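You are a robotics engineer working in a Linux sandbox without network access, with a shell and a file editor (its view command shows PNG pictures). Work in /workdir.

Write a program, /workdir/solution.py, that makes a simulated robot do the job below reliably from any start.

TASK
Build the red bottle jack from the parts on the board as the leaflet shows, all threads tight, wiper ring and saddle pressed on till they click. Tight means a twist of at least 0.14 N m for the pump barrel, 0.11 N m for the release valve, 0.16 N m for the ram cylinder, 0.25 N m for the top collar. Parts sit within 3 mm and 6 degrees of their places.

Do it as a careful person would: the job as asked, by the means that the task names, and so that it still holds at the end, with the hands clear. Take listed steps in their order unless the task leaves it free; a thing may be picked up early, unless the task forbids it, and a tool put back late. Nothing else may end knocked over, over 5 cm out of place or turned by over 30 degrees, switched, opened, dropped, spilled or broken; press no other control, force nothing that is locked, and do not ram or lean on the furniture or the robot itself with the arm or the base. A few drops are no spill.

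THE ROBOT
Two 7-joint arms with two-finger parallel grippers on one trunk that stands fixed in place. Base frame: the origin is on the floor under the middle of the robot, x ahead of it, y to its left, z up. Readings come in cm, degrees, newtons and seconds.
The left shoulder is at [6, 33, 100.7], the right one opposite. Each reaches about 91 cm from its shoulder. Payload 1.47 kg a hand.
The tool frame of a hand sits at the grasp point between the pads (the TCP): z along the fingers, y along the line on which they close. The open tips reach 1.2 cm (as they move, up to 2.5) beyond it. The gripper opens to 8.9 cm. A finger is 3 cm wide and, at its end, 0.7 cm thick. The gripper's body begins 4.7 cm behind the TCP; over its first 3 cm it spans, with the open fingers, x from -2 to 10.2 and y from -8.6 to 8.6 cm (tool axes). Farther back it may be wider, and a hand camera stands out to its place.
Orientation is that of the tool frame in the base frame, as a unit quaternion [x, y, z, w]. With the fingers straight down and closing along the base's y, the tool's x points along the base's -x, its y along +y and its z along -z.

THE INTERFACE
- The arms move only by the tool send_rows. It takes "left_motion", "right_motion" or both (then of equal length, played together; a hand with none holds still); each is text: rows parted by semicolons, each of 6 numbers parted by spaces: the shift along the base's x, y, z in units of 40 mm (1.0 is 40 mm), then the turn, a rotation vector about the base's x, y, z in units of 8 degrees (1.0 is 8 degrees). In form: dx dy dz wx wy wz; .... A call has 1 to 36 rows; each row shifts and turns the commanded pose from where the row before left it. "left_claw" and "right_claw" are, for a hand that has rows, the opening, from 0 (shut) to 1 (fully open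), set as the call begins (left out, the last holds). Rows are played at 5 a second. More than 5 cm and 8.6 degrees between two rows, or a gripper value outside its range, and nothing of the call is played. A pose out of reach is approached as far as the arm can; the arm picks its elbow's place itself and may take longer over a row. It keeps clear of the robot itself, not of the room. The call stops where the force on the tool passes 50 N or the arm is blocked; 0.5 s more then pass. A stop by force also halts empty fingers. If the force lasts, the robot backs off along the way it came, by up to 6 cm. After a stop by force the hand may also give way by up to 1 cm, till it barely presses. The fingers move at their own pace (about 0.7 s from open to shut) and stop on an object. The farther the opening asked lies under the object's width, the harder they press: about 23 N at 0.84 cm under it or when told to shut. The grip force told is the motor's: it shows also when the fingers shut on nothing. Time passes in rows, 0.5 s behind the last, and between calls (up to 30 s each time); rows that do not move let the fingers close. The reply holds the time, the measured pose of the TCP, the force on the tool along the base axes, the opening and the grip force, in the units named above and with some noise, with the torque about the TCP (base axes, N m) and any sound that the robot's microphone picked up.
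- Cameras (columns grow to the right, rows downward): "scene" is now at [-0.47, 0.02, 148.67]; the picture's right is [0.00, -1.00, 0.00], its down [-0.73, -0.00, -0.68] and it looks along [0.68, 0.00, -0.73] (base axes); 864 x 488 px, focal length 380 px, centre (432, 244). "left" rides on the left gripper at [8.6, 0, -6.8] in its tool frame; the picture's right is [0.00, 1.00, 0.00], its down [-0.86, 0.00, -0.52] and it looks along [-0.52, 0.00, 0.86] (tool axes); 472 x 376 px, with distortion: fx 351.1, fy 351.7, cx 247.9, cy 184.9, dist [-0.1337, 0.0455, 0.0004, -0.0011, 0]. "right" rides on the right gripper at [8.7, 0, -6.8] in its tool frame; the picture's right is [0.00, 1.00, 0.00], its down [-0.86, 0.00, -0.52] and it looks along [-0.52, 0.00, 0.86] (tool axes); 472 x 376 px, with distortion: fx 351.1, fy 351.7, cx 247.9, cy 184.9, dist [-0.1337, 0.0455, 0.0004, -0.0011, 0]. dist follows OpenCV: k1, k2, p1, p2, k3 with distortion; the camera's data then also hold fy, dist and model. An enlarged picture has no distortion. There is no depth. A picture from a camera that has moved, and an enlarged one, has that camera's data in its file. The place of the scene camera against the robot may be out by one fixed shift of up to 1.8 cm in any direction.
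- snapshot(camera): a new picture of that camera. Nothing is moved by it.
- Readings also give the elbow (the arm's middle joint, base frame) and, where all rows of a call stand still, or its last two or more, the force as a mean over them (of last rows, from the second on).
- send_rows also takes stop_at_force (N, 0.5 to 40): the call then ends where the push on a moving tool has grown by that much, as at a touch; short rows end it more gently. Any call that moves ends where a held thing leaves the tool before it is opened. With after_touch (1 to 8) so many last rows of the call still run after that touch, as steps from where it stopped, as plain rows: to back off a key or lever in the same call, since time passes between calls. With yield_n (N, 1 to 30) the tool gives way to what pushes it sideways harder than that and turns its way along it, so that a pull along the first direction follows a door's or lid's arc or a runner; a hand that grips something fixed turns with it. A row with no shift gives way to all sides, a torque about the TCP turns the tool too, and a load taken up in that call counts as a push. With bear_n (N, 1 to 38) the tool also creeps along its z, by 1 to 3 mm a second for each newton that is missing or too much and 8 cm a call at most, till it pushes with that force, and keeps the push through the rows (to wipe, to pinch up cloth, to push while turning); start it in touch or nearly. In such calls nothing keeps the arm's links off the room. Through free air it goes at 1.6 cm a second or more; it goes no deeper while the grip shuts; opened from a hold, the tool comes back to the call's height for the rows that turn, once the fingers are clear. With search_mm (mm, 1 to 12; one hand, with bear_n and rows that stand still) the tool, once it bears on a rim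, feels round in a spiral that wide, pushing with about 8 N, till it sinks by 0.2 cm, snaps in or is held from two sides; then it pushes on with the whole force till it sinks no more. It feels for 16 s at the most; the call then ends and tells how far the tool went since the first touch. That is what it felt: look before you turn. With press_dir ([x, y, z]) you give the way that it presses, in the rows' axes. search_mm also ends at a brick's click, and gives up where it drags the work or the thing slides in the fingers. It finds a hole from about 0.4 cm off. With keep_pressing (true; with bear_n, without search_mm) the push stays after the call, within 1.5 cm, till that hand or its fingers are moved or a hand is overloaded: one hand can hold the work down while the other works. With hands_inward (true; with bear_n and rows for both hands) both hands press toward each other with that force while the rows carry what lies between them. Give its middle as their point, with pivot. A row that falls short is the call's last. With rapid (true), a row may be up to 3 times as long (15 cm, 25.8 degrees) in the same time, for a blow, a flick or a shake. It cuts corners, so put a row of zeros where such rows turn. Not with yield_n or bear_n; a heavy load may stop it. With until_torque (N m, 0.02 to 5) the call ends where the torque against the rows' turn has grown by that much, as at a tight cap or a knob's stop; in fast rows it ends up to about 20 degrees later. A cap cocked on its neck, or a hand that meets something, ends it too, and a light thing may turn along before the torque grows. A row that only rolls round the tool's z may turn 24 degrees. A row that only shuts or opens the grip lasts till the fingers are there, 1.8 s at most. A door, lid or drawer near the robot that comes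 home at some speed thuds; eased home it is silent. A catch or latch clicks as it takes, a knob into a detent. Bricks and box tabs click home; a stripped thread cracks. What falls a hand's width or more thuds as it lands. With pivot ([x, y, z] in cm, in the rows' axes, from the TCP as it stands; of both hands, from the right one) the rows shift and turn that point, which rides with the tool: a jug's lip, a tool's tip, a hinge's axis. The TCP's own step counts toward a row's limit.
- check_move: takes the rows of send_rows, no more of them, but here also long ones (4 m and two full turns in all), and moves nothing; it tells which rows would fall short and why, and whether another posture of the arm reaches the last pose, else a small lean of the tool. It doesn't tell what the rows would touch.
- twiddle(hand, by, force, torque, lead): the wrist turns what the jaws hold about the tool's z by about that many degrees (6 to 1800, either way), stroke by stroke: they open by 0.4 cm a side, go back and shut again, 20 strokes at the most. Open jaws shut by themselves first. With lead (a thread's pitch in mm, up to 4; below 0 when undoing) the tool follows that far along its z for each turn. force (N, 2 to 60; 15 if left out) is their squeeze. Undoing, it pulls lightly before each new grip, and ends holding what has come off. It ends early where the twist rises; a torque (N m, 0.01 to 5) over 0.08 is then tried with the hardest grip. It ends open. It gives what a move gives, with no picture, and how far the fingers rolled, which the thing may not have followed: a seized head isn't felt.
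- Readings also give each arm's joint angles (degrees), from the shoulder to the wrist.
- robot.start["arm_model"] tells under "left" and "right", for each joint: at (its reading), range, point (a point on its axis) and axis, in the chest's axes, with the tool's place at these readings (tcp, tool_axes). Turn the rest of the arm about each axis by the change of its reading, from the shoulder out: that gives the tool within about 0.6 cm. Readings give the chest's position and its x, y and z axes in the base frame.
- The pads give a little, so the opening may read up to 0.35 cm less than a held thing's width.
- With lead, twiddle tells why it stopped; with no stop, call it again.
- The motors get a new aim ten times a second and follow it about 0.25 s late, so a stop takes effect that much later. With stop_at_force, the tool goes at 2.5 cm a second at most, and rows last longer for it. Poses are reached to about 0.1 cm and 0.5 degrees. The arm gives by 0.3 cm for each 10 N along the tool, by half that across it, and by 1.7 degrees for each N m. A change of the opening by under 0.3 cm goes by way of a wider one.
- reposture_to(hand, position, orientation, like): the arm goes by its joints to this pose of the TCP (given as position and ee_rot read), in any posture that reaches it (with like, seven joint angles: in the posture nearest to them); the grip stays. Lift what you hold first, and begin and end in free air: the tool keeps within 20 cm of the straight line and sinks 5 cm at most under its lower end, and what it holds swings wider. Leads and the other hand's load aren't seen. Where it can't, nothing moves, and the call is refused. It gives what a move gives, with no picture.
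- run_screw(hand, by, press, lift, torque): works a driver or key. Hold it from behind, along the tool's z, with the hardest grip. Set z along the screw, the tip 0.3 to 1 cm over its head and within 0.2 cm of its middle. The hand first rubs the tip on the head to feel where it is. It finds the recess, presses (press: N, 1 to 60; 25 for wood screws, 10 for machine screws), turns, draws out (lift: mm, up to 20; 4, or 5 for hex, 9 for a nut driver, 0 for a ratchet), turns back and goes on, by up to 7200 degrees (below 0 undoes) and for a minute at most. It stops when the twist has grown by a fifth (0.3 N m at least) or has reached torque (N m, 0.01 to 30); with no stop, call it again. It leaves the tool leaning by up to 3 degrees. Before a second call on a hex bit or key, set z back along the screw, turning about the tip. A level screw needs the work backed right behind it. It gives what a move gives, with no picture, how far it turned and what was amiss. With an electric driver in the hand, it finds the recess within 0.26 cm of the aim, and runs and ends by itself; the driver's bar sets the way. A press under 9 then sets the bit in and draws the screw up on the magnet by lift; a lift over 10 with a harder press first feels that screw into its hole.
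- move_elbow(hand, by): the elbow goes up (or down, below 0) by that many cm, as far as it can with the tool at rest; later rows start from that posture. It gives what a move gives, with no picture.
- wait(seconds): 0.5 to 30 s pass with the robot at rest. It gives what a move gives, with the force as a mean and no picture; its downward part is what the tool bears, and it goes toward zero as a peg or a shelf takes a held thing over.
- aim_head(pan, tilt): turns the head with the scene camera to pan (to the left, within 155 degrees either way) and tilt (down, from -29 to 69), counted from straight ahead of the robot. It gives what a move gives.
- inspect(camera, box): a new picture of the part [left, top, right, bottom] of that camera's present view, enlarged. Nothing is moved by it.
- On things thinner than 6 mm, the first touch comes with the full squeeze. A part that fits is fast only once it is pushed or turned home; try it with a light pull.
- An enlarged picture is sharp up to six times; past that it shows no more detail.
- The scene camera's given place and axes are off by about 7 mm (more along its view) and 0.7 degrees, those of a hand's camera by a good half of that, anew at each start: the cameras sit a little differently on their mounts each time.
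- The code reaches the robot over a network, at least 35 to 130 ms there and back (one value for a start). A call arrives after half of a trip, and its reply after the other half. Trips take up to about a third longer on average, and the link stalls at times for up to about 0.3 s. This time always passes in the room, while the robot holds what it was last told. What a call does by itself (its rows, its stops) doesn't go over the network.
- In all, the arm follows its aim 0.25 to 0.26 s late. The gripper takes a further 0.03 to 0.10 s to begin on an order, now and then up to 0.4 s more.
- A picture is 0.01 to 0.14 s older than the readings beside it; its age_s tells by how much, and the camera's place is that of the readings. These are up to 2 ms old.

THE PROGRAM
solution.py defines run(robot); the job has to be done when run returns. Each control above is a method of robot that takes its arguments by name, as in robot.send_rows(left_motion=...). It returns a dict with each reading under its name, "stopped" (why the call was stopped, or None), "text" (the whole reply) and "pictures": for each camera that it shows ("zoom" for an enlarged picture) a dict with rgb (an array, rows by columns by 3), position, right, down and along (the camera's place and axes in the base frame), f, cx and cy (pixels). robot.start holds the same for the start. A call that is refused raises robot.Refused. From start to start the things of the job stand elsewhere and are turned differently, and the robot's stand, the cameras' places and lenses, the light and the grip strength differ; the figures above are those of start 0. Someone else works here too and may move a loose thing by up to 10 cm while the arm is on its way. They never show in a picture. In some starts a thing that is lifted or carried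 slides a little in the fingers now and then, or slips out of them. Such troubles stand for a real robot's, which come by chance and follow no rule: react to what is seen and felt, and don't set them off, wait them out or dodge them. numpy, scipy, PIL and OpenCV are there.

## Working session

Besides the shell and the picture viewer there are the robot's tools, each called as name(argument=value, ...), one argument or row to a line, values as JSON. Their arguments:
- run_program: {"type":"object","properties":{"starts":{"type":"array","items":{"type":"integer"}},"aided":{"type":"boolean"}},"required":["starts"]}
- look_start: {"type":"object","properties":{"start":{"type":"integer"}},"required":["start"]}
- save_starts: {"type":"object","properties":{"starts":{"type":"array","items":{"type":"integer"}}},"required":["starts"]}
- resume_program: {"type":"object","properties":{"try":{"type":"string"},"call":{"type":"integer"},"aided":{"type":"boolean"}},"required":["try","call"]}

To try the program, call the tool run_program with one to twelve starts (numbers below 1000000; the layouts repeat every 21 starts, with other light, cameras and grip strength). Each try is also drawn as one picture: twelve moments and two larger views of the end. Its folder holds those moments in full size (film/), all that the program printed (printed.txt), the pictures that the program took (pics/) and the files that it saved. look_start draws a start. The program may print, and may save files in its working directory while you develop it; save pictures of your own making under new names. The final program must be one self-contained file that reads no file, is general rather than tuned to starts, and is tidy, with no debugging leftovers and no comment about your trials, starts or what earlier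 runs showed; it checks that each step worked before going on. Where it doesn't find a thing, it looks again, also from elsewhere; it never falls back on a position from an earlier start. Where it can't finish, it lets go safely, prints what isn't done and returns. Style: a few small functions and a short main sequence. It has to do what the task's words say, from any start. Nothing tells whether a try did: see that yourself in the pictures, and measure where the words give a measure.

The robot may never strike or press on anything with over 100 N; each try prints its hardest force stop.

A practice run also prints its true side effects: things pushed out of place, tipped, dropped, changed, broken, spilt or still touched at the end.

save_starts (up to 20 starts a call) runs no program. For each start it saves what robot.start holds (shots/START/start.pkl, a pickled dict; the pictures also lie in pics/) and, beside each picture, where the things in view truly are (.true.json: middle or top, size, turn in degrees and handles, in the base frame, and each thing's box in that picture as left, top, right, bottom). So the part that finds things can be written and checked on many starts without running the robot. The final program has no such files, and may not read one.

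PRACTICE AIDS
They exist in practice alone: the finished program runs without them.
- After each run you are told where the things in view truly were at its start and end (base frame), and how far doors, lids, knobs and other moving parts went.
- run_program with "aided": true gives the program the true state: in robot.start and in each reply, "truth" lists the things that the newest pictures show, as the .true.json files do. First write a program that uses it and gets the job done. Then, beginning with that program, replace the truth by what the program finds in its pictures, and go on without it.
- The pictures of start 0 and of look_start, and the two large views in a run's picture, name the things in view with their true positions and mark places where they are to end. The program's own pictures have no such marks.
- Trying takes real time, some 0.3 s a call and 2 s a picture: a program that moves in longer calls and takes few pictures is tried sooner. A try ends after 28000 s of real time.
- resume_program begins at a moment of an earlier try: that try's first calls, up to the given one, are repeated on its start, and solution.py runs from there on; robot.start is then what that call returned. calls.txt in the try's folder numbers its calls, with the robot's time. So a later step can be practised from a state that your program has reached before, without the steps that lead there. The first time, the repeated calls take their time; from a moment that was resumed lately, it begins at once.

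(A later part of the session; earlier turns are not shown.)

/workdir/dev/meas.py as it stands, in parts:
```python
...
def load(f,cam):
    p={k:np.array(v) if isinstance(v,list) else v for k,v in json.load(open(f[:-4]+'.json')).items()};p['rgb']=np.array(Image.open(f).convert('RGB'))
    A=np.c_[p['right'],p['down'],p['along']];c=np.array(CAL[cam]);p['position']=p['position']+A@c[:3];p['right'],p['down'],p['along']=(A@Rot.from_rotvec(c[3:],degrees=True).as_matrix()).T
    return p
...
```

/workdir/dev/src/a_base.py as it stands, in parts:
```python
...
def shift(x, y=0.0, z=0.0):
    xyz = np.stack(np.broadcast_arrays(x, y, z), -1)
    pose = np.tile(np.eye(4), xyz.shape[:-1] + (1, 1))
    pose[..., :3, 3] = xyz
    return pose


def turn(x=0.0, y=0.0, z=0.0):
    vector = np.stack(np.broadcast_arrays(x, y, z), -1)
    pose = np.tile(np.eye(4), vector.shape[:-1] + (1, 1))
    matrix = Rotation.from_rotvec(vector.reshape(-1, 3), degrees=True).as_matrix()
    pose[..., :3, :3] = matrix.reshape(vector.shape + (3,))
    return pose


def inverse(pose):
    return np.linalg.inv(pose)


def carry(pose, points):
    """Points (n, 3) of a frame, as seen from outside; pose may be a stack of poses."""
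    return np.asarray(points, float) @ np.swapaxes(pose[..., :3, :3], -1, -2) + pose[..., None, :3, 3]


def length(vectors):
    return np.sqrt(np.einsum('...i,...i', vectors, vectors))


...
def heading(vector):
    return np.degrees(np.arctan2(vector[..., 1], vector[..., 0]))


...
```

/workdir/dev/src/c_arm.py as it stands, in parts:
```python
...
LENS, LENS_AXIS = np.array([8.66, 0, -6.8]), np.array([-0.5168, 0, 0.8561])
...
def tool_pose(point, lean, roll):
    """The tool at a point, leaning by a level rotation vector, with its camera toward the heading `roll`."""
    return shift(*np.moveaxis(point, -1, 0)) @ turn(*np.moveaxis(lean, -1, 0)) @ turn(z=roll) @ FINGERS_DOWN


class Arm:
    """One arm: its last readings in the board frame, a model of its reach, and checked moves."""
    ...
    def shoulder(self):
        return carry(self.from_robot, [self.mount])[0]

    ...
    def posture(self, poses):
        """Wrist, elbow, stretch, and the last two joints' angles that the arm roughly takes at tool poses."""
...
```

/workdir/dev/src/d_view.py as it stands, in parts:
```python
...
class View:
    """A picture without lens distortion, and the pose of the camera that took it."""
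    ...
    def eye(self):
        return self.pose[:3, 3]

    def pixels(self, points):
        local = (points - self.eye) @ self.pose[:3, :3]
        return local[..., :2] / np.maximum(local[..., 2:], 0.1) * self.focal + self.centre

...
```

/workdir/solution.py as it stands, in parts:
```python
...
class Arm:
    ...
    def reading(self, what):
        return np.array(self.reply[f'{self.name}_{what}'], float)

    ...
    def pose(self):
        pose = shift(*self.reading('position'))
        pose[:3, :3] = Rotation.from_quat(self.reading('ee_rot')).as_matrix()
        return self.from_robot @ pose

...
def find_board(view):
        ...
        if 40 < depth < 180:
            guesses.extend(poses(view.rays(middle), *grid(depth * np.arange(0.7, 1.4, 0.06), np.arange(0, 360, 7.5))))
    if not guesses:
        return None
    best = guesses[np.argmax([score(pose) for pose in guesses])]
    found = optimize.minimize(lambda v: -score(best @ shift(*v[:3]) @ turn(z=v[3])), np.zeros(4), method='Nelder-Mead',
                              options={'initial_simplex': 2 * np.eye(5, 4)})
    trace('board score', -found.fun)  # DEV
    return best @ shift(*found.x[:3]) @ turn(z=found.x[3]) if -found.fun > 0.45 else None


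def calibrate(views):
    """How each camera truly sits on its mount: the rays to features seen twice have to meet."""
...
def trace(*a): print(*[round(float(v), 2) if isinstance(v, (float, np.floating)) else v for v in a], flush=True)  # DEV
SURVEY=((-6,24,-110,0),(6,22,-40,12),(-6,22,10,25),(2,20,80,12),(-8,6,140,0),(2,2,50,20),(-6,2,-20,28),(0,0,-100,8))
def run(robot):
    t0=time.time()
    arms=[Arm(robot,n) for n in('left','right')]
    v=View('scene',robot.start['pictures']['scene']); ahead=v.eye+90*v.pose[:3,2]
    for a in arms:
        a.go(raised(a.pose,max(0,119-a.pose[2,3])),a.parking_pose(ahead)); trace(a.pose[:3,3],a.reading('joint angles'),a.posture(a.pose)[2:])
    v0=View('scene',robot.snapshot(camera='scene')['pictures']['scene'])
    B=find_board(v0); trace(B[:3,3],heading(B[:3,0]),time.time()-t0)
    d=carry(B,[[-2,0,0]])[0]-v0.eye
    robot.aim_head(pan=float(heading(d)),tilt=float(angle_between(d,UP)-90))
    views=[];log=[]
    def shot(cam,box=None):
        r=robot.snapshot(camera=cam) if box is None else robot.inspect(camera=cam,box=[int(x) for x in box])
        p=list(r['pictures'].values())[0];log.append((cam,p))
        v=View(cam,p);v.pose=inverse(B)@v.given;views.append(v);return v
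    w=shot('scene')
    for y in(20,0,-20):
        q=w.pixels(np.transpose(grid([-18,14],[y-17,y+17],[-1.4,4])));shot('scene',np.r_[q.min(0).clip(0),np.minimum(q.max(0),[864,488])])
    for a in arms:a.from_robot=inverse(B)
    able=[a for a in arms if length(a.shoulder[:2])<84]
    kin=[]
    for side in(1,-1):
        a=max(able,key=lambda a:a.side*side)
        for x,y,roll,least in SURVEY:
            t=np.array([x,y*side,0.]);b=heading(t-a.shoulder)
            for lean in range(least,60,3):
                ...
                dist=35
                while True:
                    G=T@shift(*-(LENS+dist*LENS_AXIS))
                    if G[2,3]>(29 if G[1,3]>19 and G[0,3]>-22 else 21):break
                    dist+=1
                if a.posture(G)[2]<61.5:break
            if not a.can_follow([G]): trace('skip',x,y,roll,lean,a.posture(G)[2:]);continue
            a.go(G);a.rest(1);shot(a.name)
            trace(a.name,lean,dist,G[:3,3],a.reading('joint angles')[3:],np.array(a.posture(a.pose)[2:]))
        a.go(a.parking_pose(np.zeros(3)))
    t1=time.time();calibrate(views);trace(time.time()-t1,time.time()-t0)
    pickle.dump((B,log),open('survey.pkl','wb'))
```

View /tmp/m1.png

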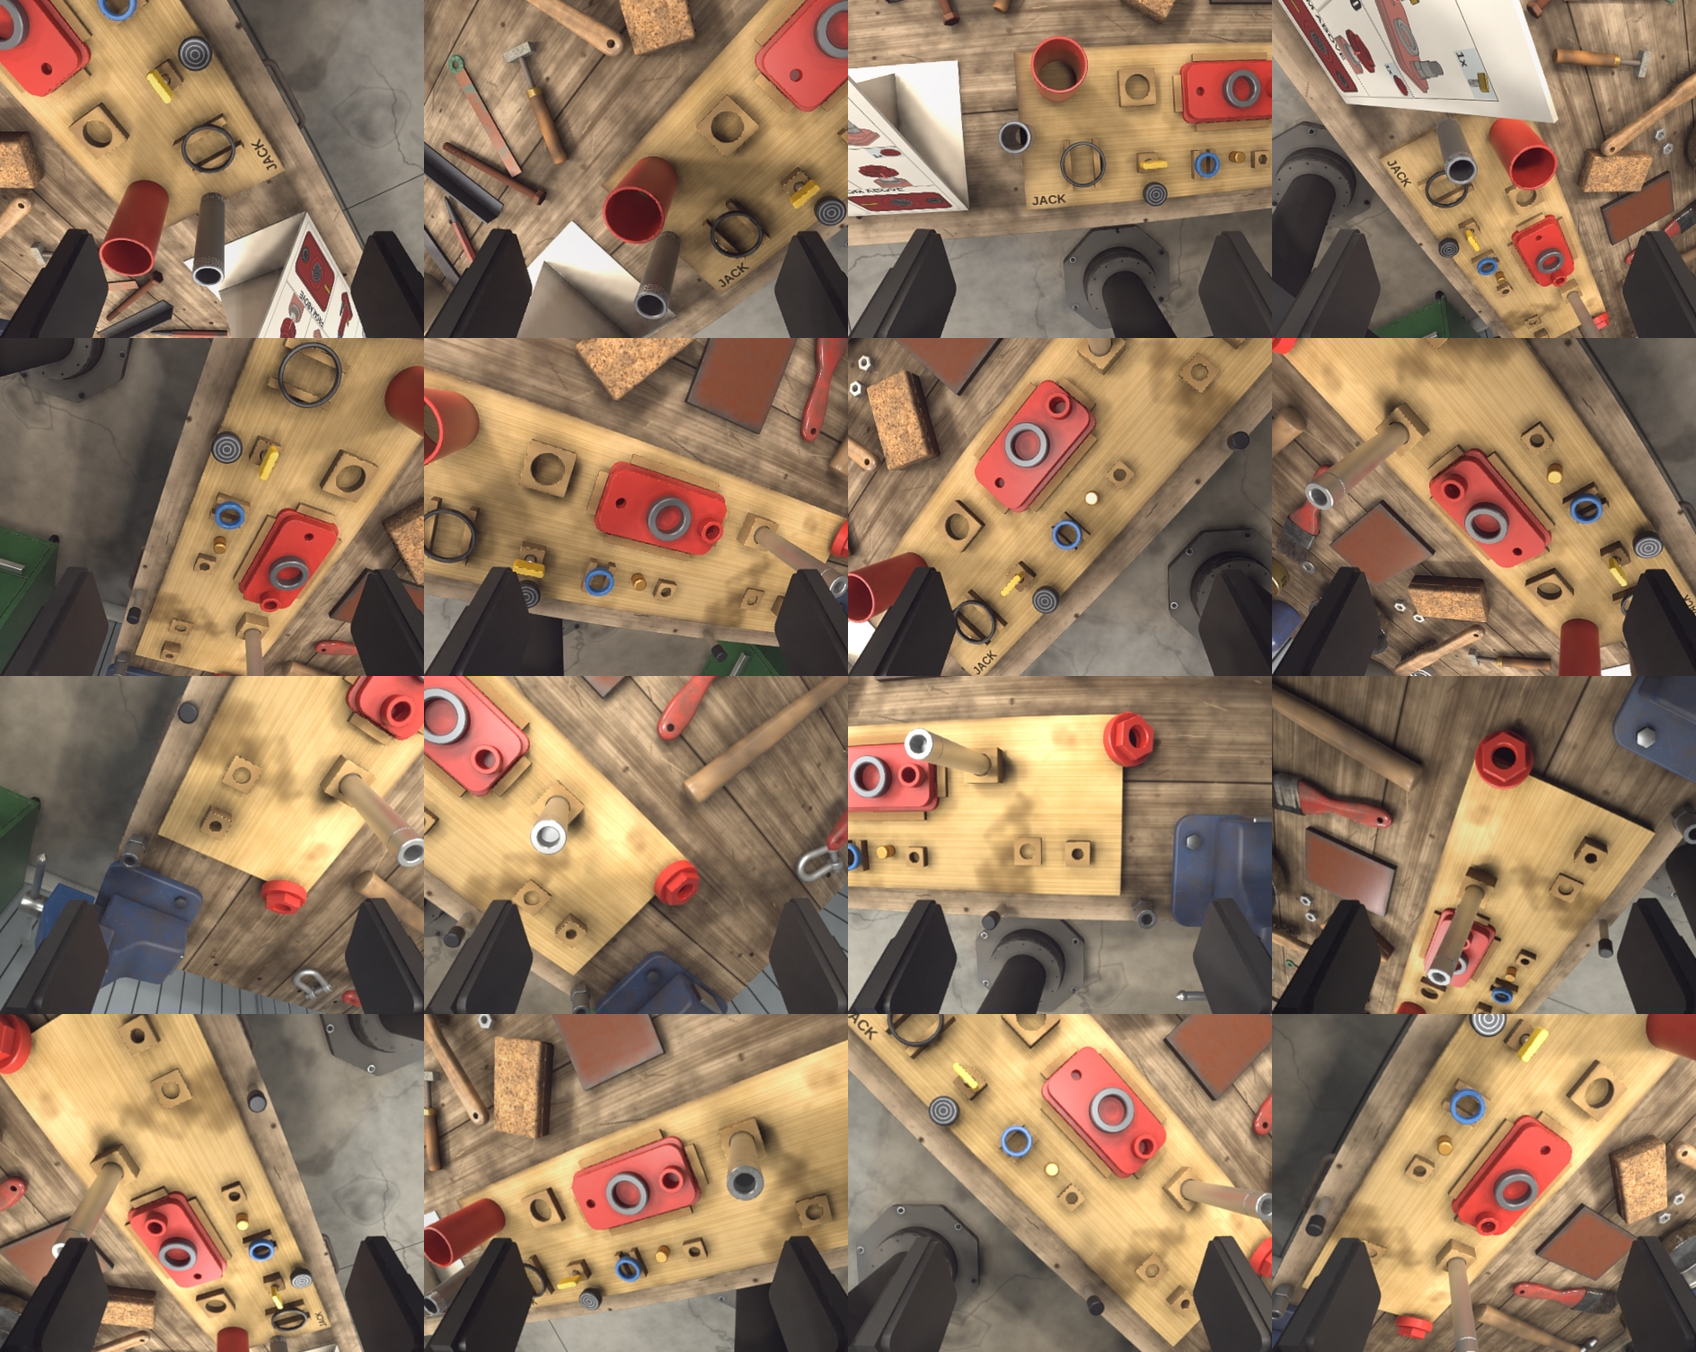

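View /tmp/m.png

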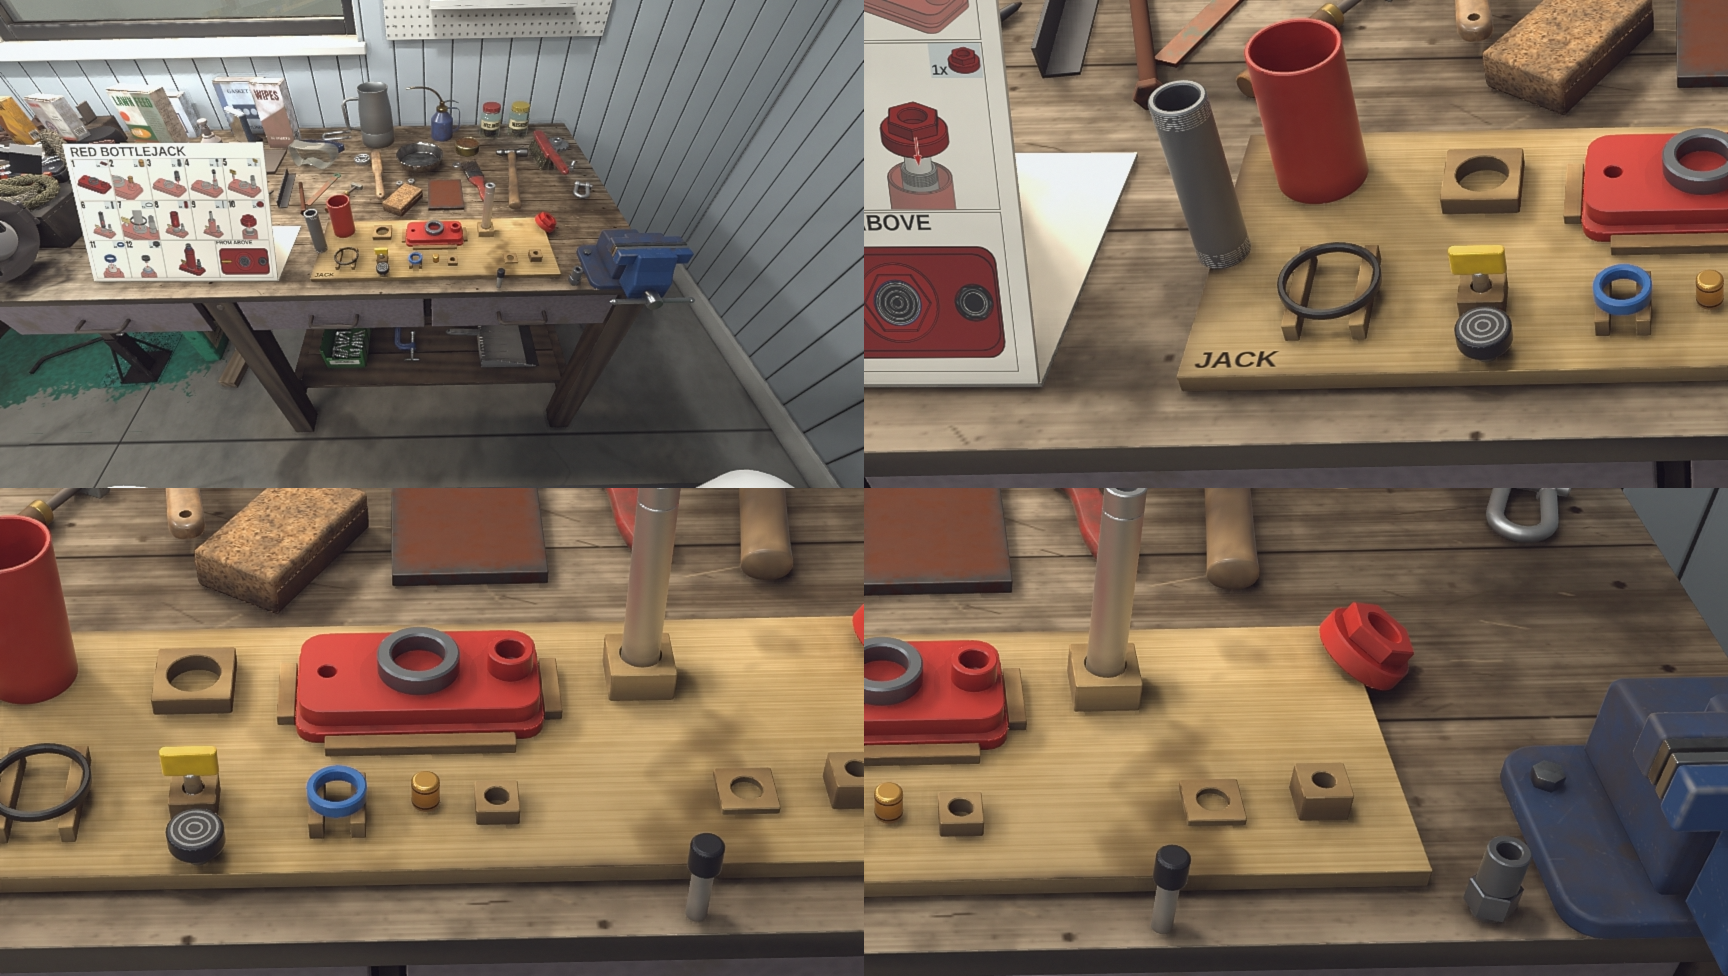

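```bash
cd /workdir && cat > dev/cover.py <<'E'
import sys
for f in ('a_base','c_arm','d_view','z_dev'): exec(open(f'/workdir/dev/src/{f}.py').read())
class R: pass
def sim(s,SURVEY,dist0):
    d=pickle.load(open(f'/workdir/shots/{s}/start.pkl','rb'));r=R();r.start=d
    B,log=pickle.load(open(f'/workdir/runs/009_start{s}/survey.pkl','rb'))
    arms=[Arm(r,n) for n in('left','right')]
    for a in arms:a.from_robot=inverse(B)
    able=[a for a in arms if length(a.shoulder[:2])<84]
    v=View(*log[5]);x,y=np.meshgrid(np.arange(20,-21,-5.),np.arange(40,-41,-5.),indexing='ij');P=np.dstack([x,y,0*x]);cnt=0*x
    C=np.eye(4);C[:3]=np.transpose([[0,1,0],[-.856,0,-.517],LENS_AXIS,LENS])
    for side in(1,-1):
        a=max(able,key=lambda a:a.side*side)
        for x,y,roll,least in SURVEY:
            t=np.array([x,y*side,0.]);b=heading(t-a.shoulder)
            for lean in range(least,60,3):
                T=tool_pose(t,carry(turn(z=b),[[0,-lean,0]])[0],b+roll*side)
                dist=dist0
                while True:
                    G=T@shift(*-(LENS+dist*LENS_AXIS))
                    if G[2,3]>(29 if G[1,3]>19 and G[0,3]>-22 else 21):break
                    dist+=1
                if a.posture(G)[2]<61.5:break
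            v.pose=G@C;q=v.pixels(P)
            cnt+=(q[...,0]>5)&(q[...,0]<467)&(q[...,1]>5)&(q[...,1]<371)&((q[...,1]<245)|(abs(q[...,0]-245)<115))
    print(cnt.astype(int))
S0=((-6,24,-110,0),(6,22,-40,12),(-6,22,10,25),(2,20,80,12),(-8,6,140,0),(2,2,50,20),(-6,2,-20,28),(0,0,-100,8))
S1=((-7,27,-110,0),(8,26,-40,12),(-5,27,10,25),(4,25,80,12),(-8,16,140,0),(6,9,50,20),(-6,8,-20,28),(2,6,-100,8))
for S,d in((S0,35),(S1,38)):
    for s in(6,18):sim(s,S,d)
E
python dev/cover.py
```

```text
[[ 2  2  2  3  4  5  5  5  4  5  4  5  3  3  2  1  1]
 [ 2  3  3  4  4  8  8  6  7  6  8  8  6  3  2  2  2]
 [ 2  4  5  6 10 11 12 12 11 11 10 11 11  5  5  3  2]
 [ 4  4  5  6 10 12 13 13 13 12 13 12 12  8  5  4  3]
 [ 4  4  4  6  7 11 13 13 12 13 13 12 11  8  4  4  3]
 [ 4  4  4  5  9 11 13 12 12 12 13 13  8  6  4  4  3]
 [ 3  4  4  6  8 10 12 11 12 11 12  9  7  5  4  4  2]
 [ 0  3  4  3  5  7  7 10 11 10  9  8  5  3  2  1  0]
 [ 1  2  3  2  2  4  5  7  8  8  5  4  2  2  2  1  0]]
[[ 1  2  2  4  3  4  6  7  5  7  8  5  3  3  2  2  1]
 [ 1  2  2  4  6  6  9  9  8  9 10  8  6  3  2  2  2]
 [ 2  4  4  5  7 10 12 11 11 12 11 12  9  6  5  4  4]
 [ 2  4  5  8  9 11 11 12 11 11 12 12  9  6  5  5  1]
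 [ 3  4  4  6  9 11 11 12 11 10 12 13  8  8  6  5  2]
 [ 4  4  4  5  8 12 12 11 10 11 13 13 10  8  6  3  2]
 [ 4  4  4  4  6  9 10  9 10 11 13 11  9  7  5  3  2]
 [ 3  4  4  4  5  6  9  8  8 10 10  8  8  7  3  3  2]
 [ 0  0  3  4  3  4  5  6  7  4  6  3  3  4  2  2  1]]
[[ 2  3  3  3  7  6  6  6  6  6  7  7  4  3  3  3  1]
 [ 3  4  3  7  8  8  9  9  7  9 10  9  7  7  4  3  2]
 [ 5  5  8  8  8 11 12 11 10 11 11 12 11  9  6  5  4]
 [ 4  6  7  8  8 10 12 13 11 12 12 11 10  8  8  6  5]
 [ 5  5  6  7  9  9 12 13 11 12 13 10  9  8  6  5  5]
 [ 4  5  5  7  6 11 11 11 11 11 13 10  8  7  5  5  4]
 [ 4  5  6  5  7 10  9 10 10 10 10  9  6  6  5  5  4]
 [ 3  3  4  4  5  7  6  6  8  8  6  5  5  5  6  2  1]
 [ 2  3  4  3  4  4  4  4  5  4  3  4  4  3  2  2  1]]
[[ 2  3  4  4  4  6  4  5  7  9  9  7  6  4  4  2  2]
 [ 2  3  6  7  8  8  9  8  7  9 10 10  7  5  5  3  2]
 [ 4  5  8  8  9  9 10 10  9 10 11  9  9  7  6  5  4]
 [ 5  7  8  8  8  9 11 11  9 11 10  9  9  8  7  6  5]
 [ 5  6  8  8  8 10 11 11 10 10 11 11  8  8  7  6  5]
 [ 5  5  5  7  8  9 11  9  9 10  8 10  9  8  7  7  5]
 [ 5  5  5  7  5  7  9  9  8  8  8  9  8  7  7  6  4]
 [ 4  5  5  6  6  5  5  7  7  7  6  6  6  7  7  5  3]
 [ 1  2  5  6  5  4  3  3  5  5  4  4  3  4  5  3  2]]
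```

```bash
cd /workdir && python - <<'E'
s=open('solution.py').read()
s=s.replace("SURVEY=((-6,24,-110,0),(6,22,-40,12),(-6,22,10,25),(2,20,80,12),(-8,6,140,0),(2,2,50,20),(-6,2,-20,28),(0,0,-100,8))","SURVEY=((-7,27,-110,0),(8,26,-40,12),(-5,27,10,25),(4,25,80,12),(-8,16,140,0),(6,9,50,20),(-6,8,-20,28),(2,6,-100,8))")
s=s.replace("dist=35","dist=38").replace("> 0.45 else","> 0.3 else")
s=s.replace("views=[];log=[]","views=[];log=[];TR={}")
s=s.replace("log.append((cam,p))","log.append((cam,p));TR.update({t['name']:t for t in r.get('truth',[])})")
s=s.replace("pickle.dump((B,log),","pickle.dump((B,log,TR),")
s=s.replace("            trace(a.name,lean,dist,G[:3,3],a.reading('joint angles')[3:],np.array(a.posture(a.pose)[2:]))\n","")
s=s.replace("; trace(a.pose[:3,3],a.reading('joint angles'),a.posture(a.pose)[2:])","")
s=s.replace("t1=time.time();calibrate(views);trace(time.time()-t1,time.time()-t0)","pass")
s=s.replace("for y in(20,0,-20)","for y in(22,0,-22)").replace("[-18,14]","[-18,17]")
open('solution.py','w').write(s)
E
cp solution.py dev/survey_prog.py
```

```text
(no output)
```

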